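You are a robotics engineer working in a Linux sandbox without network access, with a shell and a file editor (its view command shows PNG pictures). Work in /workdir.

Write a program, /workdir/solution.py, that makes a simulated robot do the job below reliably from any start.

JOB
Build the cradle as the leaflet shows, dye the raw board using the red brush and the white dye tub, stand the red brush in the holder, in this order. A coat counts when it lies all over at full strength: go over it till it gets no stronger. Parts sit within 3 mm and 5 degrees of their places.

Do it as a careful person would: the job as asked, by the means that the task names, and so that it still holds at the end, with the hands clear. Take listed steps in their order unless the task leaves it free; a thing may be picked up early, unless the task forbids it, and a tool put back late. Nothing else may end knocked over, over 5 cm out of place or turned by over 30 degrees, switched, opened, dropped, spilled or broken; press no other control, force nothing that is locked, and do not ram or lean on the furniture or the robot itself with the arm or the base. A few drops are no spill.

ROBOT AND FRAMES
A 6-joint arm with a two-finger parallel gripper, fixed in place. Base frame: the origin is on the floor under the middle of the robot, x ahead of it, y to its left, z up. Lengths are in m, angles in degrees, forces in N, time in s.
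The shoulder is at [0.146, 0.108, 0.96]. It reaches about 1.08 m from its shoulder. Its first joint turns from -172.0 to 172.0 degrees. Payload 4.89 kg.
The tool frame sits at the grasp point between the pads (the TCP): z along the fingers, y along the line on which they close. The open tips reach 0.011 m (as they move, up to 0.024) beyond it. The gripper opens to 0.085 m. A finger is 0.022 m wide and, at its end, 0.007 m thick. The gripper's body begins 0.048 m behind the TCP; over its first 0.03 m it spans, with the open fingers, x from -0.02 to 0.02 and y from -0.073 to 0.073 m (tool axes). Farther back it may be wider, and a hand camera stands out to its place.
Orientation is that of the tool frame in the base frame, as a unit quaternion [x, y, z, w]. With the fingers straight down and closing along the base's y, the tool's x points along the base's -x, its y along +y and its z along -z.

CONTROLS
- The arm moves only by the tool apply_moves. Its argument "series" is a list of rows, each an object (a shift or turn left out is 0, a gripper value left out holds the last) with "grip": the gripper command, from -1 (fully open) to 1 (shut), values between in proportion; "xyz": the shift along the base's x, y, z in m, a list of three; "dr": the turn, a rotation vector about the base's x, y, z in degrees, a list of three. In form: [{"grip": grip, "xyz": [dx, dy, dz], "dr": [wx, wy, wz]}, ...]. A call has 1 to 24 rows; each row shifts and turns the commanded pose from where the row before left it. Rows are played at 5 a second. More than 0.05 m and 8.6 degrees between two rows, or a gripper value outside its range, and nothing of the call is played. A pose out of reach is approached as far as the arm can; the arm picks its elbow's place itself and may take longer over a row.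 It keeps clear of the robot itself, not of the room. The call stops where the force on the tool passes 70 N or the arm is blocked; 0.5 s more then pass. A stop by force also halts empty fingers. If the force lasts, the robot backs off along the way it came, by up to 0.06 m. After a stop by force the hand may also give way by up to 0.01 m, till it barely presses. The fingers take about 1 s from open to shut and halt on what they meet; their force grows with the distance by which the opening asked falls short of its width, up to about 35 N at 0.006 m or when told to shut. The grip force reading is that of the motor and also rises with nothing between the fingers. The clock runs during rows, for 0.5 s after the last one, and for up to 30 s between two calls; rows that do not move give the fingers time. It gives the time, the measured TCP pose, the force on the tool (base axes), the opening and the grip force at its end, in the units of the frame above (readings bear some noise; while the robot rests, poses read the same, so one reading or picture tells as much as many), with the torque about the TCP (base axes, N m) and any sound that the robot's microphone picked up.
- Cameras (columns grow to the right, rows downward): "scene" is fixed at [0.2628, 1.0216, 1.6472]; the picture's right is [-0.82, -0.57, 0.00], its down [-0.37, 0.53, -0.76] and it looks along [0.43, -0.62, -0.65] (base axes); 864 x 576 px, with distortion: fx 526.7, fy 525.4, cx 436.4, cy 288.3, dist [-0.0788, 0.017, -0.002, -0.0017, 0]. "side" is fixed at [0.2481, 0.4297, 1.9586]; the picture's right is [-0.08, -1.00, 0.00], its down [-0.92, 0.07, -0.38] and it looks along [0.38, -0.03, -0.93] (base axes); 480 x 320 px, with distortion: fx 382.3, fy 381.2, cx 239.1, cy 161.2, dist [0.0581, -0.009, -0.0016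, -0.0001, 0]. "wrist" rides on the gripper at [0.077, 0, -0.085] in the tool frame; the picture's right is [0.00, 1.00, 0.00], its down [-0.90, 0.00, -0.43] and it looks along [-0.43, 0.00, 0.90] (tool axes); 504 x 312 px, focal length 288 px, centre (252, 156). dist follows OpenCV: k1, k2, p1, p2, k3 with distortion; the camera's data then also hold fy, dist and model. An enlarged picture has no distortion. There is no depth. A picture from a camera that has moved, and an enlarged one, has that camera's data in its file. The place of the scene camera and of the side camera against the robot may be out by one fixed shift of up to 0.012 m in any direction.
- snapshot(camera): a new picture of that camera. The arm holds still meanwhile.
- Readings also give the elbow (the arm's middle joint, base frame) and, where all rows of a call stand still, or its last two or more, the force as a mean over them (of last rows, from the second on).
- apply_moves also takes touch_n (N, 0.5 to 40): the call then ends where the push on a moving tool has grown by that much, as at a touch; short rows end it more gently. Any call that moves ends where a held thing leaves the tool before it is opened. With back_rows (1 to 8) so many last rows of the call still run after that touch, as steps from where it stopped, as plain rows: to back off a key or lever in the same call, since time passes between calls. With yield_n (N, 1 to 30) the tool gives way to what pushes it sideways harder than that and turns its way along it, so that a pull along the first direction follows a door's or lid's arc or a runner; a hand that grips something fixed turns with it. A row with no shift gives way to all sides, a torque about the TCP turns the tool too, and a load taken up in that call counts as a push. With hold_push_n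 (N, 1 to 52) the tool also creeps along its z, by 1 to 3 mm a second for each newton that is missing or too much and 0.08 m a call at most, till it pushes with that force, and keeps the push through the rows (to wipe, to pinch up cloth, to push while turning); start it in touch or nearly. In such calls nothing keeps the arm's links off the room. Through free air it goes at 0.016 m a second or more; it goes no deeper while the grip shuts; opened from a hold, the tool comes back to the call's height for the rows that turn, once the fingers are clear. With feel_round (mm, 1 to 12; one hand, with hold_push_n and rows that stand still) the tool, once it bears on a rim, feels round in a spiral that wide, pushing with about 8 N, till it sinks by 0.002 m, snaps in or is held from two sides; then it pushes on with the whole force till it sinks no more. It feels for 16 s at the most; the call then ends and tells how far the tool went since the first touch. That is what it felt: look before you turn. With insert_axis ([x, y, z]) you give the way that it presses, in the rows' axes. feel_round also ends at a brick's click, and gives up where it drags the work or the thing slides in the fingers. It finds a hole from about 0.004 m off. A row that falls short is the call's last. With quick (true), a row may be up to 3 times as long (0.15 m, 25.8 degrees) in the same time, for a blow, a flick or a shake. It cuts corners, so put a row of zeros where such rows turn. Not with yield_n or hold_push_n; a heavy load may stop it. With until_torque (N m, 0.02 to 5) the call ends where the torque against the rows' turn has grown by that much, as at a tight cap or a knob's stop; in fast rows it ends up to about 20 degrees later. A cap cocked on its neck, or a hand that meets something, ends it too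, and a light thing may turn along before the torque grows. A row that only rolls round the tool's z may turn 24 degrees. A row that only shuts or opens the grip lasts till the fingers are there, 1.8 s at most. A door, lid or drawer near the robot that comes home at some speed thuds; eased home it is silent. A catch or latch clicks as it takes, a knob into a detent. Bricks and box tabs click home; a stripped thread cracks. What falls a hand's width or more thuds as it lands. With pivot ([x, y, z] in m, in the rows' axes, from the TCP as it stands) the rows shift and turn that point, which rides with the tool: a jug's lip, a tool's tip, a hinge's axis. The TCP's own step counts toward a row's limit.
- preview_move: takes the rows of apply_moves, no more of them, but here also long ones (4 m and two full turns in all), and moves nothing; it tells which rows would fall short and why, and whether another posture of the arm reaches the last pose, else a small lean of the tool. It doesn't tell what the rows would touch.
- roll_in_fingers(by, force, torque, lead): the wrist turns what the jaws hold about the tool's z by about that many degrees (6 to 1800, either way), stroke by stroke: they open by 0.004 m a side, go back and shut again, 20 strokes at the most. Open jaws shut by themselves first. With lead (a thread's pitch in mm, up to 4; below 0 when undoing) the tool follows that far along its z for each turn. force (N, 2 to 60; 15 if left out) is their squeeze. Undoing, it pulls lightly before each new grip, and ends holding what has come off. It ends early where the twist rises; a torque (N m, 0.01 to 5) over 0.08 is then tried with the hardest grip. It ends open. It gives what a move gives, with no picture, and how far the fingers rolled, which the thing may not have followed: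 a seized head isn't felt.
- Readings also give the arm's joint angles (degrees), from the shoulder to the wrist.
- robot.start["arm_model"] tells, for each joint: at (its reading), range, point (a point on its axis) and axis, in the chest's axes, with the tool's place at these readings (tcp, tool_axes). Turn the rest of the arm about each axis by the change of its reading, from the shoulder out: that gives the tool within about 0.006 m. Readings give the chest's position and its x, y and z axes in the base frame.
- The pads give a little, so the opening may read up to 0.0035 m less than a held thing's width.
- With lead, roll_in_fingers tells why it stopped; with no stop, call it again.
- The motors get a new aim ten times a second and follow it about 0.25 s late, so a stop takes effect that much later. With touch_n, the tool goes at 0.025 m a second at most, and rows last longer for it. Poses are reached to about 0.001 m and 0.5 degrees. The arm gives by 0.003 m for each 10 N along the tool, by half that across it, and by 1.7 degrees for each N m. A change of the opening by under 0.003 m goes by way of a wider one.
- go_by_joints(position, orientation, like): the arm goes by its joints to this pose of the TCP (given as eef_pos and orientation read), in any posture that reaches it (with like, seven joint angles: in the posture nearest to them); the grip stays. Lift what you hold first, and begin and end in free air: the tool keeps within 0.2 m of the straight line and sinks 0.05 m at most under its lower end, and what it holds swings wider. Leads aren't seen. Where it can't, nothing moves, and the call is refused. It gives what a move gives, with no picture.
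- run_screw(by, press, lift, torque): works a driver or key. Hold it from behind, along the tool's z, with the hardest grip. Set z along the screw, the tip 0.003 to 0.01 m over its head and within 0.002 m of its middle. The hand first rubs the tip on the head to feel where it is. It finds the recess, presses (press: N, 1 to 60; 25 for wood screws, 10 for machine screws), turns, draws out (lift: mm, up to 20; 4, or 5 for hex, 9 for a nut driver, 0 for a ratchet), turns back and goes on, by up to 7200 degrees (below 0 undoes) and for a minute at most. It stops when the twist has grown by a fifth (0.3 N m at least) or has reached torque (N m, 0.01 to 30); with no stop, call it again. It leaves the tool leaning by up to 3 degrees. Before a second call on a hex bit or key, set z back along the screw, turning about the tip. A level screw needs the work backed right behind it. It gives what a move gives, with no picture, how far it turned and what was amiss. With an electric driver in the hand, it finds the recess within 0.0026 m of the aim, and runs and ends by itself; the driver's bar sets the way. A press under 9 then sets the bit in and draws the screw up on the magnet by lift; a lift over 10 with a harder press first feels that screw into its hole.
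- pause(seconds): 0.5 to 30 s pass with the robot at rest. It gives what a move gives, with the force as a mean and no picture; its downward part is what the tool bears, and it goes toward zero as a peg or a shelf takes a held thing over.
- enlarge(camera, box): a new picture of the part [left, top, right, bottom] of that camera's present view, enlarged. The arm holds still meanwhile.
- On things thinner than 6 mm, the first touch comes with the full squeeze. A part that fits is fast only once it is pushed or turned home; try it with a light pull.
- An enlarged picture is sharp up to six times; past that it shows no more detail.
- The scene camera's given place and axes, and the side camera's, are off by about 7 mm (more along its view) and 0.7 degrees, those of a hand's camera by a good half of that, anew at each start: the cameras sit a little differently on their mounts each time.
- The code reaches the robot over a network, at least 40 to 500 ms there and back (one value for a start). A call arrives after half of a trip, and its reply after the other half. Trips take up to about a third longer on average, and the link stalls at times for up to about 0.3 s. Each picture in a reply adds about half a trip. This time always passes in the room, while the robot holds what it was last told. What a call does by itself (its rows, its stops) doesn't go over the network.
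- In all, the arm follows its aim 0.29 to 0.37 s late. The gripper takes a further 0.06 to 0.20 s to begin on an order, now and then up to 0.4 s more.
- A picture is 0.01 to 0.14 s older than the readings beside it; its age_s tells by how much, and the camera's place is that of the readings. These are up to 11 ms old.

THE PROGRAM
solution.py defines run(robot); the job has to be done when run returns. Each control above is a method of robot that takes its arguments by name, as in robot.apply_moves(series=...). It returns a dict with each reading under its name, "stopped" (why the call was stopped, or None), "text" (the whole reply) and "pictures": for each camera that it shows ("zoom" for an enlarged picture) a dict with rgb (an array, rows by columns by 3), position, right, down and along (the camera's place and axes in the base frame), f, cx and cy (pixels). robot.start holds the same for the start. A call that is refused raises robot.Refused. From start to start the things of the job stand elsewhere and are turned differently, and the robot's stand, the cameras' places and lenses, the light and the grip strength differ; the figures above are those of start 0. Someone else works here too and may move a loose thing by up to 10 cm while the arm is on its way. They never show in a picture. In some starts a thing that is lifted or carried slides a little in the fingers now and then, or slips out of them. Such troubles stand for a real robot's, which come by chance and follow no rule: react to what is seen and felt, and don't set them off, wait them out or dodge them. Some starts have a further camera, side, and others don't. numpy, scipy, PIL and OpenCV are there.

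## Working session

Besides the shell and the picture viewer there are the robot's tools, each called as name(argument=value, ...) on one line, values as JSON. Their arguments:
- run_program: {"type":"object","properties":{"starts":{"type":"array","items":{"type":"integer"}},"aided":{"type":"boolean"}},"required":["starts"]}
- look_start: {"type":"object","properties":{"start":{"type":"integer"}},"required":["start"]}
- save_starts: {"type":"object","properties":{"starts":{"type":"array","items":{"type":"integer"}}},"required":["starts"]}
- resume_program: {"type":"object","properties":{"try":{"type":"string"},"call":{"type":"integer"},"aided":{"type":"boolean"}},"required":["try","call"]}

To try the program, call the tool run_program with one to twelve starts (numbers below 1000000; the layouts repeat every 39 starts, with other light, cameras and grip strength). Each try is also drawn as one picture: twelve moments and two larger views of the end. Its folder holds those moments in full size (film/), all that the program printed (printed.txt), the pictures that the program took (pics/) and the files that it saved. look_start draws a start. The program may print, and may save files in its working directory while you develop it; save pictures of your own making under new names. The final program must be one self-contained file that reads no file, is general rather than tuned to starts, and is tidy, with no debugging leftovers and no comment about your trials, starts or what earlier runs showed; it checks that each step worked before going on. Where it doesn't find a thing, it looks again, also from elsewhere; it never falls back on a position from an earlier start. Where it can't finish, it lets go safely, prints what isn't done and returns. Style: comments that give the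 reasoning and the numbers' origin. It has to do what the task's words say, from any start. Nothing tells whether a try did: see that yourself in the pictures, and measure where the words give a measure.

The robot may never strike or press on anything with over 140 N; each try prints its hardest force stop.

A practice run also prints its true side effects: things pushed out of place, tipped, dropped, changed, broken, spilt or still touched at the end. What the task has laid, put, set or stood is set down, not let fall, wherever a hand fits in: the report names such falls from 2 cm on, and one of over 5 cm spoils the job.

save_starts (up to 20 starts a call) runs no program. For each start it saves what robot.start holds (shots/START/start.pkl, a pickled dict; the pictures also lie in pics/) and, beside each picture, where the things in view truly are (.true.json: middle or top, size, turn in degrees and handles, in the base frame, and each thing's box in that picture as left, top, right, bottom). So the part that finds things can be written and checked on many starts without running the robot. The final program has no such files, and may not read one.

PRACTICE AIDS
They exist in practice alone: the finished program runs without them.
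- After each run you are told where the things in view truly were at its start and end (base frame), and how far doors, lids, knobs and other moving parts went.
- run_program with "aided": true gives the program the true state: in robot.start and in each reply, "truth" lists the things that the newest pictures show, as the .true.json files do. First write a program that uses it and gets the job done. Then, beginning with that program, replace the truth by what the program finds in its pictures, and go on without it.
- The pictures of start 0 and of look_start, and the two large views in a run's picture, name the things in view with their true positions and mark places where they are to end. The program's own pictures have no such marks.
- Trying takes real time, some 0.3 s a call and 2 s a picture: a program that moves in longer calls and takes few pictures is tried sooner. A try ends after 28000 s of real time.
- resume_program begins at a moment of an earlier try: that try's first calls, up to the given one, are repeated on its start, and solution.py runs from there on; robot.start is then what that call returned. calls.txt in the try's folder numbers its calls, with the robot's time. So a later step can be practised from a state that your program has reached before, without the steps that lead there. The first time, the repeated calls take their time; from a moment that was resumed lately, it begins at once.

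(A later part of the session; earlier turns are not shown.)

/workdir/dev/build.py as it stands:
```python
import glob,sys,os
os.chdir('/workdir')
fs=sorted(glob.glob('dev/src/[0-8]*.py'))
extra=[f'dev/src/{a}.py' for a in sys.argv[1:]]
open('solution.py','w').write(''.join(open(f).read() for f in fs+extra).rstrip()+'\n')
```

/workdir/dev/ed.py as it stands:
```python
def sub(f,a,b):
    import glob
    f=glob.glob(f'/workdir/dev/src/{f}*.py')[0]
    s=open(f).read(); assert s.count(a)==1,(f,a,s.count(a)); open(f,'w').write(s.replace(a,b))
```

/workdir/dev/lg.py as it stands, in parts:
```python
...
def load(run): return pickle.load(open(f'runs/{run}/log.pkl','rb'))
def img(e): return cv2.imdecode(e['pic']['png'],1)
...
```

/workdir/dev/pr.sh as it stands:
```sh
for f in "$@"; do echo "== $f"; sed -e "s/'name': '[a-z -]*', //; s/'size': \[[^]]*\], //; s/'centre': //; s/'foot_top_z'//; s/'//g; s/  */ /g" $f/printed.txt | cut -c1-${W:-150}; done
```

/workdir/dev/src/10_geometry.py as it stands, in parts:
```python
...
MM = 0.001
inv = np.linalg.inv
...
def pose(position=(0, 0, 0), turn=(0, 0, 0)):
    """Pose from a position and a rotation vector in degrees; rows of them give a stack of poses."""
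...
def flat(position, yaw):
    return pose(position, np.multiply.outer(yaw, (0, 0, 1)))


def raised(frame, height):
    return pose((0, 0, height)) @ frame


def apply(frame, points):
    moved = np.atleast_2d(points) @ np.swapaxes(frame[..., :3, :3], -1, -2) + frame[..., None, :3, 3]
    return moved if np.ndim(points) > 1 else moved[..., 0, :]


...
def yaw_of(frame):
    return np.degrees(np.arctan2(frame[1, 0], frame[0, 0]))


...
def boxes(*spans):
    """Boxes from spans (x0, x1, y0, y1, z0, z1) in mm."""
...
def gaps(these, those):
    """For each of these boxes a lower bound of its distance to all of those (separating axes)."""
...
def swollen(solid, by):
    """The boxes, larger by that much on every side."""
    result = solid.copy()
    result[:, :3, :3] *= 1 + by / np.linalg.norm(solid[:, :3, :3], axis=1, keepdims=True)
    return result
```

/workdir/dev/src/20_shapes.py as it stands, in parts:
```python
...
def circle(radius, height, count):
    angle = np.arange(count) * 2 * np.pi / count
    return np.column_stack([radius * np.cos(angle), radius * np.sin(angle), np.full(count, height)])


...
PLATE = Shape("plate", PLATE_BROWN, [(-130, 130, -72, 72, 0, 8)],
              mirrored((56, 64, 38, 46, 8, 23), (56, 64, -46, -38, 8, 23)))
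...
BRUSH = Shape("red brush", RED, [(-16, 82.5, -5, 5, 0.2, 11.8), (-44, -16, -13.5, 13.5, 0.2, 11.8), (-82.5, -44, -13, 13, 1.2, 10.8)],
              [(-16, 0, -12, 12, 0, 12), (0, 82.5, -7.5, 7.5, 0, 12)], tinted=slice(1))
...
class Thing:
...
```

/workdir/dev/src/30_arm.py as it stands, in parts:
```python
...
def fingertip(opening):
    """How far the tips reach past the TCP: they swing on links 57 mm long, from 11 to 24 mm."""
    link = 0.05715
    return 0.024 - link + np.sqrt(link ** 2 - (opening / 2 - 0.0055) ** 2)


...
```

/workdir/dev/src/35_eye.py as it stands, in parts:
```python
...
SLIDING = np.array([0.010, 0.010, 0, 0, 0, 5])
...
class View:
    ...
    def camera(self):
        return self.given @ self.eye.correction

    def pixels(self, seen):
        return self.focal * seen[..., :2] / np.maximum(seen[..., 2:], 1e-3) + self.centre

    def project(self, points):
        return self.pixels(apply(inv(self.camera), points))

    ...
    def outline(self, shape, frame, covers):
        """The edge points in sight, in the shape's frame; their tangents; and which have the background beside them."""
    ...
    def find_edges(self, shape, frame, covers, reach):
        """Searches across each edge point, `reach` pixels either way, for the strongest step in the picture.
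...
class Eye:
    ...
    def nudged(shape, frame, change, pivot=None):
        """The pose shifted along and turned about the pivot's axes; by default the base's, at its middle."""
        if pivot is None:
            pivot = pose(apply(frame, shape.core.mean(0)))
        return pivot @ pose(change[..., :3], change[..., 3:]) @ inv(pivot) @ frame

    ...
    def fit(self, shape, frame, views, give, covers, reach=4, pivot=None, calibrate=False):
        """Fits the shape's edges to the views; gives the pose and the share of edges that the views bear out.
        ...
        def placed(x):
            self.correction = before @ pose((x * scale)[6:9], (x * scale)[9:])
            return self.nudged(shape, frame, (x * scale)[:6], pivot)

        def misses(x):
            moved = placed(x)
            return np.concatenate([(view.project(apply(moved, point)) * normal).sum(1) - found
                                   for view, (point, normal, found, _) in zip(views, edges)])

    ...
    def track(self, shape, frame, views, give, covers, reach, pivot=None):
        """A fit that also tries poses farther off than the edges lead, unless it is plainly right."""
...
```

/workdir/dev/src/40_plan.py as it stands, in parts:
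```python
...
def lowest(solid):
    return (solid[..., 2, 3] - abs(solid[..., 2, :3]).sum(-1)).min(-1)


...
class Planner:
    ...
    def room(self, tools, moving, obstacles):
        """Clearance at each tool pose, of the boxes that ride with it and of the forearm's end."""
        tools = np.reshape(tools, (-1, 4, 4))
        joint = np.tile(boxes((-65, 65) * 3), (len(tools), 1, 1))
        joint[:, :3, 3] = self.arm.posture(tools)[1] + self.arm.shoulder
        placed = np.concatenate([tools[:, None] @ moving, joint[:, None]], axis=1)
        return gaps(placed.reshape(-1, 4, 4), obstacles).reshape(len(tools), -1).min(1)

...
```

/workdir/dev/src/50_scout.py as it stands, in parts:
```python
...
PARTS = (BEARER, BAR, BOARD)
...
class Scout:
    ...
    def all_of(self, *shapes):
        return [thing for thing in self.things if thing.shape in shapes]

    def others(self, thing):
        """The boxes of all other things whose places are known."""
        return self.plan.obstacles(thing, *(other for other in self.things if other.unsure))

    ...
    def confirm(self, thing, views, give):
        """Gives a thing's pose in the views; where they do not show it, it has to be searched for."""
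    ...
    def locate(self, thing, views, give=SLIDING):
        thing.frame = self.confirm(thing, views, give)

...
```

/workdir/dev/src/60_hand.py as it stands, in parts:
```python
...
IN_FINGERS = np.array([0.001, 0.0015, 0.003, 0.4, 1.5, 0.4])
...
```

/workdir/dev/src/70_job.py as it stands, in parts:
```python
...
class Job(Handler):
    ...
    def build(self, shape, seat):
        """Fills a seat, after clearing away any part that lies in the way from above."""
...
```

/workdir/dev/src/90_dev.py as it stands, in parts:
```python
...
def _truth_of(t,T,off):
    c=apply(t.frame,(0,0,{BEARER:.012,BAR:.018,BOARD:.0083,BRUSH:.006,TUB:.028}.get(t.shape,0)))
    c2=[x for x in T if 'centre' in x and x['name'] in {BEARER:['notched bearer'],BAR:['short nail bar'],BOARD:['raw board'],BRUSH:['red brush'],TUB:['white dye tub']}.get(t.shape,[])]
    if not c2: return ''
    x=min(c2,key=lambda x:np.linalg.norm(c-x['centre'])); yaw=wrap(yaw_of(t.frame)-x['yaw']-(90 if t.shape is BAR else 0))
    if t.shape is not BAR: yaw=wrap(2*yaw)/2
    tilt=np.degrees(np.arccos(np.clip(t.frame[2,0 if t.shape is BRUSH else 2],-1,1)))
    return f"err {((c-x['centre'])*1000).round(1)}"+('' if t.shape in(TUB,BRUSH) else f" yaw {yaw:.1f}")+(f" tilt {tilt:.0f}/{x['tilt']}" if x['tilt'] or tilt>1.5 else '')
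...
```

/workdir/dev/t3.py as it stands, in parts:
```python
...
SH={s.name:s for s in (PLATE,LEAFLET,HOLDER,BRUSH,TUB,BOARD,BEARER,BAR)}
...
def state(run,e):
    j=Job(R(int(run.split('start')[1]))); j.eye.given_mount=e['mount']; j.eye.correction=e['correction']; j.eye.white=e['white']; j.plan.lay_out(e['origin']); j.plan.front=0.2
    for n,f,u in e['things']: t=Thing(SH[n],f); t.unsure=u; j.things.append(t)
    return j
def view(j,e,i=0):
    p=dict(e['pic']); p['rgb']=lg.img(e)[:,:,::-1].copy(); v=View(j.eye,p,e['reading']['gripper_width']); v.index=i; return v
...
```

```bash
cd /workdir; W=135 dev/pr.sh runs/021_start4 | head -90
```

```text
== runs/021_start4
survey [0.9058 0.1899 0.7995] 90.0 cam [-0.3 1.2 -5.6] [0.32 0.01 0.51] front 0.205 
 leaflet [361.3 34.7 0. ] -90.4 
 holder [-305.1 -23.4 0. ] -179.5 
 red brush [-311.1 -23.4 86.5] -89.5 err [ 1.2 -0.2 -0. ] 
 white dye tub [-421.5 3.9 0. ] 26.1 err [-0.1 3.4 -0.5] 
 board [ 31.4 124.7 0. ] -79.6 err [ 1.1 0.3 -0.2] yaw 0.4 
 bearer [356.3 144.1 0. ] -93.2 err [ 0.7 0.2 -0.5] yaw -0.2 
 bearer [300.9 78. 0. ] -89.7 err [ 0.8 -0.2 -0.5] yaw 0.3 
 nail bar [-231.9 125.2 0. ] 36.1 err [ 0.6 0.1 -0.5] yaw 0.1 
 nail bar [-212.4 7.7 0. ] -78.8 err [ 1.1 -0.5 -0.5] yaw 0.2
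take bearer t=38.1 cost 1.0 roll 0 w 0.024 at [ 6. 0. 29.] z [ 0.02 0.42 -0.91]
 sight #8/1 q0.91 bearer err [ 1.1 0.4 -0.5] yaw -0.2
 sight #9/1 q0.66 bearer err [ -3.2 -62.7 -0.5] yaw -0.1
 hold #10 q0.61 moved [ 0.1 1. -1.9] [ 0. -0.2 0.1] bearer err [ -3.4 -62.4 -2.5] yaw 0.0
 hold #11 q0.63 moved [-16.9 -0.4 2.5] [-0.2 28. -0.5] bearer err [ -0.2 -46. -29.3] yaw -0.4 tilt 28/28
Setback: the bearer has slid too far in the fingers
 pressed left 7.0 off [ 0.2 -0.2] F [-0.7 -0.7 7.9]
find_again bearer [0.756 0.5 0.801] # 12
 found q0.73 [0.757 0.445 0.809] bearer err [ 0.3 -0.1 -0.4] yaw 0.5 tilt 4/4
take bearer t=152.5 cost 1.0 roll 0 w 0.024 at [ 6. 0. 29.] z [ 0. 0.36 -0.93]
 sight #15/1 q0.88 bearer err [ 0.5 -0.1 -0.4] yaw 0.5 tilt 4/4
 sight #16/1 q0.89 bearer err [ 0.7 0. -0.4] yaw 0.5 tilt 4/4
 hold #17 q0.95 moved [-0.6 0.9 -1. ] [0. 0.2 0. ] bearer err [ 0.5 0.4 -1.2] yaw 0.4 tilt 4/4
 hold #18 q0.97 moved [ 0.1 -0.5 -0.7] [0. 0. 0.] bearer err [0.8 0.1 0. ] yaw 0.2 tilt 0/1
 pressed left 0.3 off [-0.8 -0.5] F [1.7 1.5 1.9]
 sight #19/1 q0.94 bearer err [ 0.7 0.3 -0.5] yaw 0.0
take bearer t=231.6 cost 3.9 roll 5 w 0.024 at [ 4. 0. 34.] z [-0. 0.26 -0.97]
 sight #20/1 q0.78 bearer err [ 1.1 -0.4 -0.5] yaw 0.3
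 sight #21/1 q0.86 bearer err [ 1.2 0.3 -0.5] yaw 0.4
 hold #22 q0.83 moved [-0.1 1.3 -0.3] [-0. 0.8 0.2] bearer err [ 0.9 0.3 -1.1] yaw 0.5 tilt 5/4
 hold #23 q0.83 moved [ 1.1 -0.1 0. ] [-0. -0.3 -0. ] bearer err [ 1.4 -1.4 0.1] yaw -0.2 tilt 1/1
 pressed left 0.8 off [ 0.1 -1.1] F [ 2. -0.1 3.3]
 sight #24/1 q0.96 bearer err [ 0.7 -0. -0.5] yaw -0.0
take nail bar t=294.0 cost 3.0 roll 0 w 0.030 at [-21. 0. 28.] z [ 0.52 0.38 -0.77]
 sight #25/1 q0.98 nail bar err [ 0.7 0.1 -0.5] yaw 0.0
 sight #26/1 q0.96 nail bar err [ 0.8 0.1 -0.5] yaw -0.0
 hold #27 q0.98 moved [ 0.2 -0.5 0.5] [-0. -0.3 -0.1] nail bar err [ 0.9 -0. 0.2] yaw 0.1
 hold #28 q0.91 moved [-0.4 0.6 -3. ] [ 0. 1.1 -0. ] nail bar err [ 0.7 0.2 -0.8] yaw -0.1 tilt 1/3
 pressed left -0.2 off [0. 0.2] F [ 0.3 -1. 3.3]
 sight #29/1 q0.76 nail bar err [ 1. 0.2 -0.5] yaw 0.1
take nail bar t=373.2 cost 0.7 roll 0 w 0.030 at [-0. 0. 26.] z [ 0. -0. -1.]
 sight #30/1 q0.98 nail bar err [ 0.7 -0.1 -0.5] yaw 0.2
 sight #31/1 q0.90 nail bar err [ 1. -0.9 -0.5] yaw 0.3
Setback: it slipped out of the fingers
find_again nail bar [ 0.898 -0.022 0.834] # 32
 found q0.83 [ 0.897 -0.023 0.799] nail bar err [ 1. -0.1 -0.5] yaw 0.4
take nail bar t=430.0 cost 0.7 roll 0 w 0.030 at [-0. 0. 26.] z [ 0. -0. -1.]
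 sight #35/1 q0.99 nail bar err [ 0.8 0.3 -0.5] yaw 0.5
 sight #36/1 q0.97 nail bar err [ 1.1 -0.4 -0.5] yaw 0.6
 hold #37 q0.88 moved [0.4 0.7 1. ] [ 0. -0.8 -0. ] nail bar err [ 0.5 -0.1 0.6] yaw -0.3
Setback: it slipped out of the fingers
find_again nail bar [0.899 0.005 0.863] # 38
 found q0.54 [ 0.898 -0.005 0.804] nail bar err [ 0.6 0.3 -0.2] yaw 0.2 tilt 5/4
take nail bar t=503.7 cost 0.7 roll 0 w 0.030 at [-0. 0. 26.] z [ 0.03 0.09 -1. ]
 sight #41/1 q0.96 nail bar err [ 0.6 0.6 -0.2] yaw 0.1 tilt 5/4
 sight #42/1 q0.88 nail bar err [ 0.8 -0.4 -0.2] yaw 0.1 tilt 5/4
 hold #43 q0.95 moved [0.3 0.9 0.8] [ 0. -0.6 0.1] nail bar err [ 0.5 0.4 -0. ] yaw 0.2 tilt 5/5
Setback: it slipped out of the fingers
find_again nail bar [0.901 0.037 0.845] # 44
 found q0.88 [0.916 0.03 0.799] nail bar err [ 1.4 -0.2 -0.5] yaw 0.2
Setback: found no way to take the nail bar
find_again nail bar [0.916 0.03 0.799] # 47
 found q0.87 [0.916 0.03 0.799] nail bar err [ 1.4 -0.2 -0.5] yaw 0.1
Setback: found no way to take the nail bar
find_again nail bar [0.916 0.03 0.799] # 50
 found q0.88 [0.917 0.03 0.799] nail bar err [ 1.5 -0.2 -0.5] yaw 0.2
Setback: found no way to take the nail bar
find_again nail bar [0.917 0.03 0.799] # 53
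 found q0.88 [0.916 0.03 0.799] nail bar err [ 1.4 -0.3 -0.5] yaw 0.1
Setback: found no way to take the nail bar
find_again nail bar [0.916 0.03 0.799] # 56
 found q0.85 [0.917 0.03 0.799] nail bar err [ 1.6 -0.3 -0.5] yaw 0.2
Setback: found no way to take the nail bar
find_again nail bar [0.917 0.03 0.799] # 59
 found q0.86 [0.916 0.03 0.799] nail bar err [ 1.4 -0.3 -0.5] yaw 0.1
Setback: found no way to take the nail bar
find_again nail bar [0.916 0.03 0.799] # 62
 found q0.86 [0.917 0.03 0.799] nail bar err [ 1.5 -0.2 -0.5] yaw 0.2
Setback: found no way to take the nail bar
find_again nail bar [0.917 0.03 0.799] # 65
 found q0.88 [0.916 0.03 0.799] nail bar err [ 1.4 -0.3 -0.5] yaw 0.1
Setback: found no way to take the nail bar
find_again nail bar [0.916 0.03 0.799] # 68
 found q0.87 [0.916 0.03 0.799] nail bar err [ 1.5 -0.3 -0.5] yaw 0.2
Setback: found no way to take the nail bar
find_again nail bar [0.916 0.03 0.799] # 71
 found q0.87 [0.917 0.03 0.799] nail bar err [ 1.5 -0.3 -0.5] yaw 0.2
Setback: found no way to take the nail bar
find_again nail bar [0.917 0.03 0.799] # 74
```

```bash
cd /workdir; W=135 dev/pr.sh runs/021_start5 | head -110
```

```text
== runs/021_start5
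survey [0.8567 0.1399 0.8003] 89.95 cam [-1.4 4.9 -1.1] [ 0.18 0.27 -0.12] front 0.205 
 leaflet [356.6 49.5 0. ] -90.4 
 holder [-305.4 -24. 0. ] 179.4 
 red brush [-311.4 -24. 86.5] -90.6 err [ 2.5 -0.6 0.8] 
 white dye tub [-210.3 -14.1 0. ] 53.1 err [ 4.6 -1.4 0.3] 
 board [ -4. 132.1 0. ] 83.1 err [ 1.6 -0. 0.6] yaw 0.1 
 bearer [321.8 156.7 0. ] -95.5 err [ 1.3 -0.2 0.3] yaw -0.5 
 bearer [356.1 96.2 0. ] -85.9 err [1.8 0. 0.3] yaw 0.1 
 nail bar [-406.1 43. 0. ] 160.0 err [ 1.3 -0.2 0.3] yaw 0.0 
 nail bar [-219.8 123.9 0. ] -92.1 err [ 1.6 -0.8 0.3] yaw -0.1
take bearer t=40.7 cost 1.0 roll 0 w 0.024 at [ 6. 0. 29.] z [ 0.04 0.42 -0.91]
 sight #8/1 q0.93 bearer err [1.2 0.3 0.3] yaw -0.4
 sight #9/1 q0.87 bearer err [ 1.1 -0.3 0.3] yaw -0.4
 hold #10 q0.69 moved [0.5 1. 0.6] [0. 0.9 0. ] bearer err [1.7 0.7 0.8] yaw 0.5
 hold #11 q0.85 moved [ 0.4 0.3 -2.8] [ 0. 1. -0.] bearer err [ 1.5 -0.2 1.3] yaw -0.0 tilt 1/1
 pressed left 0.6 off [-0.5 -0.3] F [1.6 0.8 2.2]
 sight #12/1 q0.78 bearer err [0.9 0.4 0.3] yaw -0.1
take bearer t=145.0 cost 2.5 roll 0 w 0.024 at [-18. 0. 28.] z [ 0.01 -0.17 -0.98]
 sight #13/1 q0.91 bearer err [ 1.7 -0. 0.3] yaw 0.1
 sight #14/1 q0.44 bearer NONE bearer err [23.7 50. 0.3] yaw -1.9
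Setback: the bearer is not where it was
find_again bearer [0.761 0.496 0.8 ] # 15
 found q0.83 [0.739 0.446 0.8 ] bearer err [1.6 0. 0.3] yaw -0.5
take bearer t=186.1 cost 0.8 roll 0 w 0.024 at [ 6. 0. 29.] z [-0.04 0.42 -0.91]
 sight #18/1 q0.93 bearer err [1.4 0.3 0.3] yaw -0.5
 sight #19/1 q0.87 bearer err [ 1.4 -0.1 0.3] yaw -0.4
 hold #20 q0.85 moved [0.5 1.2 0.3] [ 0. -0.1 -0. ] bearer err [ 1.3 -0.2 0.9] yaw 0.4
 hold #21 q0.83 moved [-0.1 0.2 0.1] [ 0.1 -0.1 -0. ] bearer err [ 1.3 -0.5 0.6] yaw -0.2
 pressed left 0.4 off [ 0.1 -0. ] F [-0.2 0.3 3.8]
 sight #22/1 q0.92 bearer err [1.6 0.7 0.3] yaw -0.2
take nail bar t=278.8 cost 6.2 roll 0 w 0.030 at [-73. 0. 28.] z [-0.02 -0.64 -0.77]
 sight #23/1 q0.94 nail bar err [ 1.7 -0.5 0.3] yaw -0.0
 sight #24/1 q0.96 nail bar err [ 0.7 -0.4 0.3] yaw -0.1
 hold #25 q0.91 moved [-0.6 0. 0.7] [ 0. -0.2 0. ] nail bar err [0.2 0.9 1. ] yaw -0.2
 hold #26 q0.97 moved [-0.3 -0. 0.2] [ 0. -0.1 -0. ] nail bar err [-1.4 0.1 1.8] yaw -0.2
 pressed left 5.6 off [0.1 0. ] F [-0.6 -1.5 12.4]
 hold #27 q0.98 moved [ 0.1 -0. 1.2] [-0. -0.4 -0. ] nail bar err [-1.5 0.1 1.5] yaw 0.2
 pressed left 6.6 off [0.5 0.3] F [-1.5 0.5 13.7]
 hold #28 q0.95 moved [-0.4 -0. -0.2] [ 0. -0.3 -0. ] nail bar err [-1.9 0.4 2. ] yaw 0.2
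 pressed left 5.7 off [-0. 0.4] F [ 0.6 1.5 12.3]
 hold #29 q0.98 moved [-0.1 -0. 0.2] [ 0. -0. -0.] nail bar err [-2.4 0. 1.4] yaw -0.1
 pressed left 6.3 off [ 0.2 -0.4] F [-0.7 -0.1 11.2]
 hold #30 q0.94 moved [-0.2 -0. 0.3] [ 0. 0.1 -0. ] nail bar err [-1.7 -0. 1.9] yaw 0.1
 pressed left 6.3 off [ 0.2 -0.1] F [ 0.8 -2.7 12.8]
 hold #31 q0.96 moved [-0.1 0. -0. ] [ 0. -0.2 -0. ] nail bar err [-1.8 -0.5 1.6] yaw -0.1 tilt 1/1
 pressed left 6.1 off [-0.8 -0.1] F [ 0.8 -0.6 13.8]
 hold #32 q0.96 moved [ 0.2 -0. 0.8] [ 0. -0.7 -0. ] nail bar err [-2.4 -0.6 1.6] yaw -0.1 tilt 1/1
Setback: the nail bar has slid too far in the fingers
 pressed left 7.4 off [-0.1 0.3] F [-2.9 1.6 6.1]
find_again nail bar [0.737 0.36 0.802] # 33
 found q0.87 [0.738 0.362 0.8 ] nail bar err [1.4 0.3 0.3] yaw 0.1
take nail bar t=514.3 cost 6.2 roll 0 w 0.030 at [-73. 0. 28.] z [-0. 0.64 -0.77]
 sight #36/1 q0.97 nail bar err [1.2 0.9 0.3] yaw -0.2
 sight #37/1 q0.94 nail bar err [0.9 0.4 0.3] yaw -0.0
 hold #38 q0.81 moved [-0.8 -0. 0.4] [-0. -0. -0.] nail bar err [ 0.3 -0.1 0.8] yaw -0.1 tilt 1/1
 hold #39 q0.89 moved [-1.7 0. -1.9] [ 0. 2.2 -0. ] nail bar err [-1.4 -0.4 3.7] yaw -0.2 tilt 2/4
 pressed left 5.9 off [ 0.2 -0.3] F [ 1.7 -1.8 12.9]
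 hold #40 q0.92 moved [-0.7 -0. 0.4] [-0. -0.3 0. ] nail bar err [-2.1 0.2 1.5] yaw -0.0
 pressed left 6.1 off [ 0.1 -0.3] F [-0.9 -0.3 13. ]
 hold #41 q0.97 moved [-0.4 0. 0.7] [ 0. -0.4 -0. ] nail bar err [-2.9 -0. 2.3] yaw -0.1
Setback: the nail bar has slid too far in the fingers
Setback: it slipped out of the fingers
find_again nail bar [0.766 0.332 0.848] # 42
 found q0.87 [0.749 0.356 0.8 ] nail bar err [1.4 0.5 0.3] yaw -0.2
take nail bar t=647.3 cost 6.1 roll 0 w 0.030 at [-73. 0. 28.] z [ 0.26 0.59 -0.77]
 sight #45/1 q0.98 nail bar err [1.2 1. 0.3] yaw -0.4
 sight #46/1 q0.92 nail bar err [1.1 1.1 0.3] yaw -0.3
 hold #47 q0.88 moved [-0.9 -0. 0.1] [-0. 0.2 0. ] nail bar err [0.8 0.4 1.2] yaw -0.4
 hold #48 q0.89 moved [-0.6 0. 0.3] [ 0. 0.1 -0. ] nail bar err [-0.5 -0.4 1.7] yaw -0.8
 pressed left 5.8 off [ 0.4 -0.1] F [-0.7 -1.3 12.9]
 hold #49 q0.94 moved [-0.4 -0. 0.6] [-0. -0.6 0. ] nail bar err [-0.9 -0. 1.2] yaw -0.4 tilt 1/1
 pressed left 5.6 off [0.2 0.3] F [-1.1 0.5 12.9]
 hold #50 q0.95 moved [-0.4 -0. 0.4] [-0. -0.3 -0. ] nail bar err [-0.8 -0.1 1. ] yaw 0.3
Setback: the nail bar has slid too far in the fingers
 pressed left 6.9 off [0.6 0.2] F [0.6 1.2 5.8]
find_again nail bar [0.737 0.36 0.801] # 51
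 found q0.89 [0.739 0.361 0.8 ] nail bar err [1.7 0.2 0.3] yaw 0.2
take nail bar t=810.1 cost 6.2 roll 0 w 0.030 at [-73. 0. 28.] z [-0. 0.64 -0.77]
 sight #54/1 q0.97 nail bar err [1.8 0.4 0.3] yaw 0.1
 sight #55/1 q0.96 nail bar err [1.3 0.1 0.3] yaw 0.2
 hold #56 q0.84 moved [-0.8 -0. 0.3] [-0.1 0. 0. ] nail bar err [ 1.2 -1.3 0.5] yaw -0.9
 hold #57 q0.98 moved [-0.3 0. 0.4] [ 0. -0.2 -0. ] nail bar err [-0.9 -0. 1.7] yaw -0.1
 pressed left 5.7 off [0.3 0.2] F [-1.3 -1.1 15.9]
 hold #58 q0.96 moved [0.1 0. 1. ] [ 0.1 -0.6 -0. ] nail bar err [-1. -0.8 1.8] yaw -0.8 tilt 0/1
 pressed left 5.8 off [0.3 0.1] F [-2. -0.8 14.2]
 hold #59 q0.95 moved [-0.1 0. 0.5] [ 0. -0.4 -0. ] nail bar err [-1.2 0.2 2. ] yaw -0.7 tilt 0/1
 pressed left 6.1 off [ 0.2 -0.2] F [-0.9 -0.3 10.4]
 hold #60 q0.95 moved [-0.2 0. -0.1] [ 0. -0.1 -0. ] nail bar err [-1.8 -0.2 1.4] yaw -0.4
 pressed left 5.8 off [-0.2 0.1] F [-2. 0.2 14.4]
 hold #61 q0.98 moved [-0.1 -0. 0.5] [ 0. -0.3 -0. ] nail bar err [-1.9 -0.1 1.8] yaw -0.0
 pressed left 5.8 off [-0.3 -0.5] F [-1.3 -0.8 13.7]
 hold #62 q0.97 moved [ 0. -0. 0.3] [ 0. -0.2 -0. ] nail bar err [-1.5 0.4 1.7] yaw 0.1
 pressed left 6.2 off [-0. 0.1] F [-3.3 -1. 12.6]
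 hold #63 q0.95 moved [-0.3 0. 0.3] [ 0. -0.1 -0. ] nail bar err [-2.4 -0.6 1.5] yaw -0.2
Setback: the nail bar has slid too far in the fingers
 pressed left 7.3 off [ 0.5 -0.4] F [ 1.2 -2. 6.9]
find_again nail bar [0.737 0.36 0.802] # 64
 found q0.90 [0.739 0.362 0.8 ] nail bar err [ 1.7 -0.3 0.3] yaw 0.0
take nail bar t=1050.2 cost 6.2 roll 0 w 0.030 at [-73. 0. 28.] z [-0. 0.64 -0.77]
 sight #67/1 q0.98 nail bar err [1.9 0.1 0.3] yaw -0.0
 sight #68/1 q0.94 nail bar err [ 1.4 -0.2 0.3] yaw -0.0
 hold #69 q0.88 moved [-0.9 -0. 0.1] [-0. 0.1 0. ] nail bar err [ 0.8 -1. 0.6] yaw -0.1
 hold #70 q0.96 moved [-0.7 0. 0.7] [ 0. 0. -0.] nail bar err [-1.1 -0.3 1.5] yaw -0.3
 pressed left 5.9 off [ 0.1 -0.6] F [-0.1 0. 13.9]
 hold #71 q0.96 moved [-0.4 0. 0.9] [ 0. -0.4 -0. ] nail bar err [-1.6 -0.8 2.1] yaw -0.4 tilt 1/1
Setback: the nail bar has slid too far in the fingers
 pressed left 7.6 off [-0.2 0. ] F [ 0.4 -0.1 3.6]
find_again nail bar [0.737 0.36 0.802] # 72
 found q0.86 [0.738 0.362 0.8 ] nail bar err [ 1.4 -0.2 0.3] yaw 0.3
```

```bash
cd /workdir; cat dev/lg.py; cat > dev/t6.py <<'EOF'
# support of long and cross edges for true poses and for poses displaced along the length
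import sys,time; sys.path[:0]=['.','dev']
from t3 import *
def parts(j,shape,frame,V,covers):
    A=[];C=[]
    covers=swollen(covers,0.0015)
    for v in V:
        p,n,f,s=v.find_edges(shape,frame,covers,1.5)
        if not len(p): continue
        pp,t,o,r=v.outline(shape,frame,covers)
        idx=np.linalg.norm(pp[None]-p[:,None],axis=2).argmin(1)
        miss=(v.project(apply(frame,p))*n).sum(1)-f
        slack=np.maximum(0.8,0.0005*v.focal/np.linalg.norm(apply(frame,p)-v.camera[:3,3],axis=1))
        A+=list(s*np.exp(-0.5*(miss/slack)**2)); C+=list(abs(t[idx,0])<0.5)
    A=np.array(A);C=np.array(C,bool)
    return (A.mean(),A[C].mean() if C.any() else np.nan,C.sum(),len(A)) if len(A) else (0,0,0,0)
NAMES={'bearer':'notched bearer','nail bar':'short nail bar','board':'raw board','red brush':'red brush'}
rows=[]
for run in sys.argv[1:]:
    L=lg.load(run)
    for i,e in enumerate(L):
        if e['tag'] not in('take','measure_hold','bring'): continue
        j=state(run,e); V=[view(j,e,i)]; cam=V[0].camera; c=cam[:3,3]+cam[:3,2]*(0.83-cam[2,3])/cam[2,2]
        tool=pose(e['reading']['eef_pos'],Rotation.from_quat(e['reading']['orientation']).as_rotvec(degrees=True))
        if e['held']:
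            sh=SH[e['held'][0]]; F=tool@inv(e['held'][1]); t=min(j.all_of(sh),key=lambda t:np.linalg.norm(t.place-F[:3,3])); t.frame=F; kind='hold'
            pivot=flat(tool[:3,3],yaw_of(tool@flat((0,0,0),90))-90); give=IN_FINGERS; reach=10
        else:
            near=tool[2,3]<0.93; kind='hover' if near else 'look'
            t=min(j.all_of(BRUSH,*PARTS),key=lambda t:np.linalg.norm(t.centre-(tool[:3,3]-(0,0,.06) if near else c))); pivot=None; give=SLIDING*(0.2 if near else 1); reach=6
        cov=j.others(t); out=[]
        for d in (0,-0.06,-0.025,0.025,0.06):
            f,q=j.eye.fit(t.shape,t.frame@pose((d,0,0)),V,give,cov,reach,pivot)
            out.append(parts(j,t.shape,f,V,cov))
        rows.append((run,i,kind,t.shape.name,out))
pickle.dump(rows,open('dev/t6.pkl','wb'))
EOF
python3 dev/build.py 90_dev; OMP_NUM_THREADS=1 timeout 560 python3 -W ignore dev/t6.py 021_start1 021_start4 021_start5 021_start6 021_start7 021_start8 021_start12 2>&1 | tail -5
python3 - <<'EOF'
import pickle,numpy as np
R=pickle.load(open('/workdir/dev/t6.pkl','rb'))
for kind in('look','hover','hold'):
  for nm in('bearer','nail bar','board','red brush'):
    X=np.array([r[4] for r in R if r[2]==kind and r[3]==nm],float)
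    if not len(X): continue
    p=lambda a,q:np.nanpercentile(a,q).round(2)
    print(kind,nm,len(X),'true all',p(X[:,0,0],[0,10,50]),'cross',p(X[:,0,1],[0,10,50]),'n',p(X[:,0,2],[0,10,50]),'| off all',p(X[:,1:,0],[50,90,100]),'cross',p(X[:,1:,1],[50,90,100]),'n',p(X[:,1:,2],[0,10,50]))
EOF
```

```text
import pickle,cv2,numpy as np,sys
def load(run): return pickle.load(open(f'runs/{run}/log.pkl','rb'))
def img(e): return cv2.imdecode(e['pic']['png'],1)
def sheet(items,cols=3,w=504):
    ims=[]
    for lab,im in items:
        im=cv2.resize(im,(w,int(w*0.62)),interpolation=cv2.INTER_AREA if im.shape[1]>w else cv2.INTER_CUBIC); cv2.putText(im,lab,(4,15),0,0.5,(0,255,255),1); ims.append(im)
    while len(ims)%cols: ims.append(ims[0]*0)
    cv2.imwrite('dev/s.png',np.vstack([np.hstack(ims[i:i+cols]) for i in range(0,len(ims),cols)]))
if __name__=='__main__':
    L=load(sys.argv[1])
    if len(sys.argv)==2: print(' '.join(f"{i}:{e['tag']}({e['reading']['gripper_width']*1000:.0f})" for i,e in enumerate(L)))
    else:
        idx=[int(a) for a in sys.argv[4:]]; sheet([(f"{i} {L[i]['tag']}",img(L[i])) for i in idx],int(sys.argv[2]),int(sys.argv[3]))
look bearer 31 true all [0.77 0.83 0.92] cross [0.79 0.84 0.91] n [51. 51. 57.] | off all [0.62 0.78 0.83] cross [0.18 0.49 0.51] n [18. 27. 36.]
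look nail bar 36 true all [0.75 0.78 0.96] cross [0.9  0.92 0.98] n [11. 15. 22.] | off all [0.55 0.62 0.73] cross [0.15 0.31 0.52] n [ 0. 11. 22.]
look board 15 true all [0.64 0.86 0.93] cross [0.36 0.79 0.87] n [44. 44. 44.] | off all [0.59 0.71 0.74] cross [0.01 0.04 0.11] n [22. 22. 22.]
look red brush 12 true all [0.74 0.79 0.83] cross [0.67 0.67 0.72] n [15. 16. 19.] | off all [0.53 0.7  0.75] cross [0.48 0.63 0.75] n [10.  12.7 18.5]
hover bearer 17 true all [0.2  0.73 0.83] cross [0.11 0.23 0.77] n [ 9.  10.2 33. ] | off all [0.58 0.69 0.87] cross [0.19 0.44 0.92] n [18.  20.8 33. ]
hover nail bar 24 true all [0.39 0.89 0.94] cross [0.2  0.75 0.93] n [10. 11. 30.] | off all [0.58 0.72 0.95] cross [0.15 0.31 0.49] n [ 0. 11. 25.]
hover board 8 true all [0.92 0.92 0.94] cross [0.96 0.96 0.99] n [ 0.  15.4 22. ] | off all [0.66 0.84 0.91] cross [0.04 0.09 0.1 ] n [ 0.  0. 22.]
hold bearer 31 true all [0.09 0.74 0.92] cross [0.01 0.56 0.94] n [9. 9. 9.] | off all [0.5  0.78 0.94] cross [0.18 0.39 0.89] n [ 0.  0. 24.]
hold nail bar 64 true all [0.7  0.85 0.94] cross [0.09 0.84 0.94] n [11. 11. 28.] | off all [0.49 0.67 0.86] cross [0.43 0.66 1.  ] n [ 0.  9. 32.]
hold board 15 true all [0.59 0.61 0.69] cross [0.19 0.22 0.45] n [ 0.  10.4 17. ] | off all [0.48 0.91 1.  ] cross [0.18 0.86 0.93] n [ 0.   0.  28.5]
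hold red brush 94 true all [0.37 0.8  0.88] cross [0.48 0.67 0.75] n [14. 14. 17.] | off all [0.54 0.67 0.8 ] cross [0.54 0.7  0.78] n [ 8.   9.  17.5]
```

```bash
cd /workdir; ls runs/002_start0 runs/002_start0/pics | head -40; ls runs/0{04,05,06}_start0/pics | head -60; ls pics | head
```

```text
runs/002_start0:
calls.txt
film
film.png
pics
printed.txt
solution.py

runs/002_start0/pics:
000_scene.json
000_scene.png
000_side.json
000_side.png
000_wrist.json
000_wrist.png
001_zoom.json
001_zoom.png
002_zoom.json
002_zoom.png
003_zoom.json
003_zoom.png
004_zoom.json
004_zoom.png
005_zoom.json
005_zoom.png
006_zoom.json
006_zoom.png
007_zoom.json
007_zoom.png
008_zoom.json
008_zoom.png
runs/004_start0/pics:
000_scene.json
000_scene.png
000_side.json
000_side.png
000_wrist.json
000_wrist.png
002_wrist.json
002_wrist.png
005_wrist.json
005_wrist.png
006_zoom.json
006_zoom.png
010_wrist.json
010_wrist.png
011_zoom.json
011_zoom.png
013_wrist.json
013_wrist.png
014_zoom.json
014_zoom.png
016_wrist.json
016_wrist.png
017_zoom.json
017_zoom.png
021_wrist.json
021_wrist.png
025_wrist.json
025_wrist.png
026_zoom.json
026_zoom.png

runs/005_start0/pics:
000_scene.json
000_scene.png
000_side.json
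000_side.png
000_wrist.json
000_wrist.png
017_wrist.json
017_wrist.png
023_wrist.json
023_wrist.png
028_wrist.json
028_wrist.png
034_wrist.json
034_wrist.png
040_wrist.json
040_wrist.png
046_wrist.json
046_wrist.png
052_wrist.json
052_wrist.png
058_wrist.json
058_wrist.png
064_wrist.json
064_wrist.png
070_wrist.json
070_wrist.png
076_wrist.json
```

```bash
cd /workdir; cat > dev/t7.py <<'EOF'
import sys; sys.path[:0]=['.','dev']
from t3 import *
run='021_start1'; L=lg.load(run); ims=[]
for i in (9,10):
    e=L[i]; j=state(run,e); v=view(j,e); w=e['reading']['gripper_width']; print(w)
    K=4; im=cv2.resize(lg.img(e),None,fx=K,fy=K,interpolation=cv2.INTER_CUBIC)
    im=np.clip((im/255.)**0.55*255,0,255).astype(np.uint8)
    P=lambda p:tuple(((v.pixels(apply(inv(j.eye.mount),np.array(p)))+0.5)*K).astype(int).tolist())
    tip=fingertip(w)
    for dz in (0,10,20,30,40):
        for dy in (0,7,14):
            cv2.circle(im,P((0.011,w/2+dy*MM,tip-dz*MM)),3,(0,255,255),-1)
    ims.append(im[150*K:,230*K:430*K])
cv2.imwrite('dev/s.png',np.hstack(ims)[:, :])
EOF
python3 -W ignore dev/t7.py; python3 -c "
import cv2;i=cv2.imread('/workdir/dev/s.png');cv2.imwrite('/workdir/dev/s.png',cv2.resize(i,None,fx=.65,fy=.65,interpolation=cv2.INTER_AREA))"
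```

```text
0.0336
0.0241
```

View /workdir/dev/s.png

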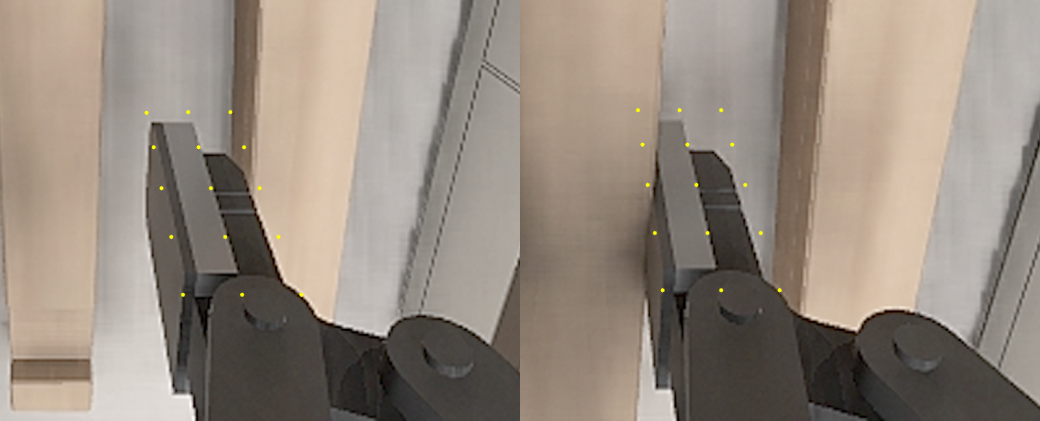

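```bash
cd /workdir/dev; cat > /tmp/e1.py <<'EOF'
from ed import sub
# hand: thin tips
sub('30','''        boxes((-11, 11, half, half + 14, tip - 42, tip), (-19, 19, half, half + 22, -50, tip - 42),
              (-15, 15, 0, knuckle[0] + 6, -100, knuckle[1])),''','''        boxes((-11, 11, half, half + 8, tip - 11, tip), (-11, 11, half, half + 14, tip - 42, tip - 11),
              (-19, 19, half, half + 22, -50, tip - 42), (-15, 15, 0, knuckle[0] + 6, -100, knuckle[1])),''')
# exact ground
sub('40','''        self.fixtures = boxes((0, 2000, -2000, 2000, 0, 1))''','''        self.fixtures = self.ground = boxes((0, 2000, -2000, 2000, 0, 1))''')
sub('40','''        Behind the plate the bench is cluttered, so that part of it counts as one obstacle in two steps.
        Bench and plate lie 10 mm too low here, as the fingertips work 3 mm over them; see floor().
        """
        self.origin, self.bench = plate, plate[2, 3]
        self.fixtures = plate @ boxes((-1500, 1000, -1000, 300, -100, -10), (-130, 130, -72, 72, -10, -2),
                                      (-1500, 1000, -1000, -95, 0, 40), (-1500, 1000, -1000, -210, 0, 150))

    def floor(self, tools):
        """The height of bench or plate under each of the tool poses."""
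        local = apply(inv(self.origin), tools[:, :3, 3])
        return self.bench + PLATE.size[2] * (abs(local[:, :2]) < PLATE.size[:2] / 2 + 0.04).all(1)
''','''        The fingertips work 3 mm over bench and plate, so as obstacles these lie 10 mm too low.
        Behind the plate the bench is cluttered; that part of it counts as one obstacle in two steps.
        """
        self.origin, self.bench = plate, plate[2, 3]
        self.ground = plate @ np.concatenate([boxes((-1500, 1000, -1000, 300, -100, 0)), PLATE.solid])
        clutter = plate @ boxes((-1500, 1000, -1000, -95, 0, 40), (-1500, 1000, -1000, -210, 0, 150))
        self.fixtures = np.concatenate([raised(self.ground, -0.010), clutter])
''')
sub('40','''        usable = (lowest(tools[:, None] @ hand) > self.floor(tools) + 0.0015) & (reach > 0.003) & (tools[:, 2, 2] < -steep)
        if usable.any():
''','''        usable = (lowest(tools[:, None] @ hand) > self.bench + 0.0015) & (reach > 0.003) & (tools[:, 2, 2] < -steep)
        if usable.any():
            usable[usable] = self.room(tools[usable], hand, self.ground[1:]) > 0.0015
        if usable.any():
''')
sub('40','''                # their lowest corner stays 3 or 8 mm over its far face.
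                deepest = tip * cos + 0.011 * abs(sin) - height / 2
                for above, past, cost in ((0.005 * cos, 0.005, 0), (deepest + 0.003, 0.014, 0.5), (deepest + 0.008, 0.014, 2)):''','''                # their lowest corner stays 3 or 7 mm over its far face, or 10 mm to pass over the plate's edge.
                deepest = tip * cos + 0.011 * abs(sin) - height / 2
                for above, past, cost in ((0.005 * cos, 0.005, 0), (deepest + 0.003, 0.014, 0.5),
                                          (deepest + 0.007, 0.014, 2), (deepest + 0.0105, 0.014, 4)):''')
sub('50','''        ground = lowest(frame @ shape.hull) - self.plan.floor(frame[None])[0]
        return (gaps(frame @ shape.solid[:1], large).min() > -0.006
                and min(ground, gaps(frame @ shape.hull, covers).min()) < 0.008)''','''        return (gaps(frame @ shape.solid[:1], large).min() > -0.006
                and gaps(frame @ shape.hull, np.concatenate([covers, self.plan.ground])).min() < 0.008)''')
# cross edges
sub('35','''        Gives the points, their normals in the picture, the steps' places along these, and their strengths.''',
 '''        Gives the points, their normals in the picture, the steps' places along these, their strengths,
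        and which of the edges run across the shape.''')
sub('35','''(at[seen] * normal[seen]).sum(1) + shift, strength
''','''(at[seen] * normal[seen]).sum(1) + shift, strength, abs(tangent[seen, 0]) < 0.5
''')
sub('35','''for view, (point, normal, found, _) in zip(views, edges)])''','''for view, (point, normal, found, *_) in zip(views, edges)])''')
sub('35','''        return placed(x), float(np.mean(strength * np.exp(-0.5 * (misses(x) / slack) ** 2)))
''','''        borne = strength * np.exp(-0.5 * (misses(x) / slack) ** 2)
        # The long edges of a part fit as well when it has slid along them, so the few cross edges get their say.
        cross = borne[np.concatenate([edge[4] for edge in edges])]
        doubt = max(borne.mean() - cross.mean(), 0) / 2 if len(cross) > 8 else 0
        return placed(x), float(borne.mean() - doubt)
''')
sub('35','''            starts = self.nudged(shape, frame, 2 * give * self.random.standard_t(3, (3000, 6)).clip(-6, 6), pivot)
''','''            near = self.nudged(shape, frame, 2 * give * self.random.standard_t(3, (3000, 6)).clip(-6, 6), pivot)
            slid = fits[0][0] @ pose(np.outer(np.linspace(-0.1, 0.1, 200), (1, 0, 0)))
            starts = np.concatenate([near, slid])
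''')
sub('60','''        self.confirm(part, views[1:], 0.2 * SLIDING)''','''        self.locate(part, views[1:], 0.2 * SLIDING)''')
EOF
python3 /tmp/e1.py; cd ..; python3 dev/build.py 90_dev; cat > dev/t6.py <<'EOF'
# track from true priors and from priors displaced along the length
import sys,time; sys.path[:0]=['.','dev']
from t3 import *
rows=[]
for run in sys.argv[2:]:
    L=lg.load(run)
    for i,e in enumerate(L):
        if e['tag'] not in('take','measure_hold') or i>45: continue
        j=state(run,e); V=[view(j,e,i)]; cam=V[0].camera; c=cam[:3,3]+cam[:3,2]*(0.83-cam[2,3])/cam[2,2]
        tool=pose(e['reading']['eef_pos'],Rotation.from_quat(e['reading']['orientation']).as_rotvec(degrees=True))
        if e['held']:
            sh=SH[e['held'][0]]; F=tool@inv(e['held'][1]); t=min(j.all_of(sh),key=lambda t:np.linalg.norm(t.place-F[:3,3])); t.frame=F; kind='hold'
            pivot=flat(tool[:3,3],yaw_of(tool@flat((0,0,0),90))-90); give=IN_FINGERS; reach=10
        else:
            near=tool[2,3]<0.93; kind='hover' if near else 'look'
            if not near: continue
            t=min(j.all_of(BRUSH,*PARTS),key=lambda t:np.linalg.norm(t.centre-(tool[:3,3]-(0,0,.06) if near else c))); pivot=None; give=SLIDING*(0.2 if near else 1); reach=6
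        cov=j.others(t); out=[]
        for d in (0,(-0.06,-0.012,0.02,0.05)[i%4]):
            f,q=j.eye.track(t.shape,t.frame@pose((d,0,0)),V,give,cov,reach,pivot)
            out.append((q,(inv(t.frame)@f)[0,3]*1000,_truth_of(Thing(t.shape,f),e['truth'],0)))
        rows.append((run,i,kind,t.shape.name,out))
pickle.dump(rows,open(f'dev/t6{sys.argv[1]}.pkl','wb'))
EOF
cat > dev/t6s.py <<'EOF'
import pickle,numpy as np
R=sum((pickle.load(open(f'/workdir/dev/t6{k}.pkl','rb')) for k in 'ab'),[])
for kind in('hover','hold'):
  for nm in('bearer','nail bar','board','red brush'):
    Q=[r for r in R if r[2]==kind and r[3]==nm]
    if not Q: continue
    X=np.array([[o[:2] for o in r[4]] for r in Q],float); ok=abs(X[:,1,1]-X[:,0,1])<3
    print(kind,nm,len(X),'true q',np.percentile(X[:,0,0],[0,10,50]).round(2),'recovered',ok.sum(),'else q',np.sort(X[~ok,1,0]).round(2))
    for r in Q:
        if abs(r[4][0][1])>3 or r[4][0][0]<0.55: print('    ',r[0],r[1],np.round(r[4][0][:2],2),r[4][0][2])
EOF
export OMP_NUM_THREADS=1; (timeout 560 python3 -W ignore dev/t6.py a 021_start1 021_start4 021_start5 021_start12 & timeout 560 python3 -W ignore dev/t6.py b 021_start6 021_start7 021_start8; wait) 2>&1 | tail -5; python3 dev/t6s.py
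```

```text
Traceback (most recent call last):
  File "/workdir/dev/t6.py", line 21, in <module>
    out.append((q,(inv(t.frame)@f)[0,3]*1000,_truth_of(Thing(t.shape,f),e['truth'],0)))
                                             ^^^^^^^^^
NameError: name '_truth_of' is not definedTraceback (most recent call last):
  File "/tmp/e1.py", line 1, in <module>
    from ed import sub
ModuleNotFoundError: No module named 'ed'
Traceback (most recent call last):
  File "/workdir/dev/t6s.py", line 2, in <module>
    R=sum((pickle.load(open(f'/workdir/dev/t6{k}.pkl','rb')) for k in 'ab'),[])
  File "/workdir/dev/t6s.py", line 2, in <genexpr>
    R=sum((pickle.load(open(f'/workdir/dev/t6{k}.pkl','rb')) for k in 'ab'),[])
                       ~~~~^^^^^^^^^^^^^^^^^^^^^^^^^^^^^^^^
FileNotFoundError: [Errno 2] No such file or directory: '/workdir/dev/t6a.pkl'
```

```bash
cd /workdir; export PYTHONPATH=/workdir/dev; python3 /tmp/e1.py && python3 dev/build.py 90_dev; sed -i 's/^from t3 import \*/from t3 import *\nfrom solution import _truth_of/' dev/t6.py
export OMP_NUM_THREADS=1; (timeout 560 python3 -W ignore dev/t6.py a 021_start1 021_start4 021_start5 021_start12 & timeout 560 python3 -W ignore dev/t6.py b 021_start6 021_start7 021_start8; wait) 2>&1 | tail -5; python3 dev/t6s.py
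```

```text
  File "/workdir/dev/t3.py", line 3, in <module>
    import lg,pickle,solution as S
  File "/workdir/dev/lg.py", line 1, in <module>
    import pickle,cv2,numpy as np,sys
ModuleNotFoundError: No module named 'cv2'Traceback (most recent call last):
  File "/workdir/dev/t6s.py", line 2, in <module>
    R=sum((pickle.load(open(f'/workdir/dev/t6{k}.pkl','rb')) for k in 'ab'),[])
  File "/workdir/dev/t6s.py", line 2, in <genexpr>
    R=sum((pickle.load(open(f'/workdir/dev/t6{k}.pkl','rb')) for k in 'ab'),[])
                       ~~~~^^^^^^^^^^^^^^^^^^^^^^^^^^^^^^^^
FileNotFoundError: [Errno 2] No such file or directory: '/workdir/dev/t6a.pkl'
```

```bash
cd /workdir; echo $PYTHONPATH; cat > dev/e.sh <<'EOF'
#!/bin/bash
# apply an edit script from stdin
cd /workdir/dev; (echo "from ed import sub"; cat) > _e.py; python3 _e.py && cd .. && python3 dev/build.py 90_dev
EOF
chmod +x dev/e.sh
export OMP_NUM_THREADS=1; (timeout 560 python3 -W ignore dev/t6.py a 021_start1 021_start4 021_start5 021_start12 & timeout 560 python3 -W ignore dev/t6.py b 021_start6 021_start7 021_start8; wait) 2>&1 | tail -5; python3 dev/t6s.py
```

```text
hover bearer 17 true q [0.28 0.55 0.79] recovered 9 else q [0.38 0.47 0.5  0.51 0.51 0.52 0.57 0.71]
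     021_start4 9 [  0.76 -62.6 ] err [ 1.2 -0.2 -0.5] yaw -0.1
     021_start5 14 [ 0.28 15.85] err [-2.1 32.2  0.3] yaw -0.4
     021_start12 14 [0.49 0.01] err [1.4 0.4 0.5] yaw -0.4
hover nail bar 18 true q [0.78 0.82 0.93] recovered 16 else q [0.34 0.49]
     021_start7 19 [  0.86 -71.39] err [-0.8  1.1  0. ] yaw -0.5
hover board 8 true q [0.91 0.92 0.94] recovered 6 else q [0.88 0.91]
hold bearer 31 true q [0.31 0.64 0.92] recovered 3 else q [0.18 0.24 0.33 0.35 0.36 0.37 0.37 0.38 0.39 0.4  0.43 0.43 0.44 0.46
 0.48 0.5  0.51 0.55 0.56 0.56 0.58 0.59 0.6  0.6  0.62 0.66 0.74 0.79]
     021_start4 10 [0.31 0.1 ] err [ -3.4 -62.4  -2.5] yaw 0.0
     021_start4 11 [ 0.5  -9.57] err [ -0.8 -51.8 -27.3] yaw -1.5 tilt 20/28
hold nail bar 38 true q [0.42 0.81 0.94] recovered 15 else q [0.21 0.34 0.43 0.45 0.54 0.58 0.6  0.6  0.61 0.62 0.63 0.64 0.64 0.65
 0.67 0.67 0.72 0.73 0.84 0.84 0.85 0.86 0.87]
     021_start12 26 [ 0.42 -0.38] err [-0.3  0.   1.4] yaw -0.0
hold board 14 true q [0.43 0.45 0.65] recovered 2 else q [0.27 0.3  0.34 0.38 0.76 0.78 0.78 0.79 0.87 0.87 0.94 0.99]
     021_start1 30 [ 0.47 -0.31] err [ 0.9  0.7 -0.3] yaw -0.3
     021_start1 31 [0.46 0.03] err [ 0.2  0.2 -0.1] yaw -0.0
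     021_start7 35 [0.43 0.25] err [-1.1  1.1  0.4] yaw 0.3
     021_start7 40 [ 0.53 94.69] err [-0.3 97.  -1.6] yaw -0.7 tilt 5/0
     021_start7 41 [ 0.44 82.06] err [-6.3 83.2  2. ] yaw 0.3 tilt 3/0
     021_start7 45 [ 0.56 76.42] err [ 2.3 77.6  2.4] yaw 0.5 tilt 5/0
hold red brush 16 true q [0.77 0.78 0.87] recovered 4 else q [0.57 0.62 0.64 0.65 0.66 0.68 0.68 0.69 0.71 0.74 0.77 0.81]
     021_start12 44 [ 0.78 -4.12] err [ 1.7 -0.2 -0.6] tilt 1/2
```

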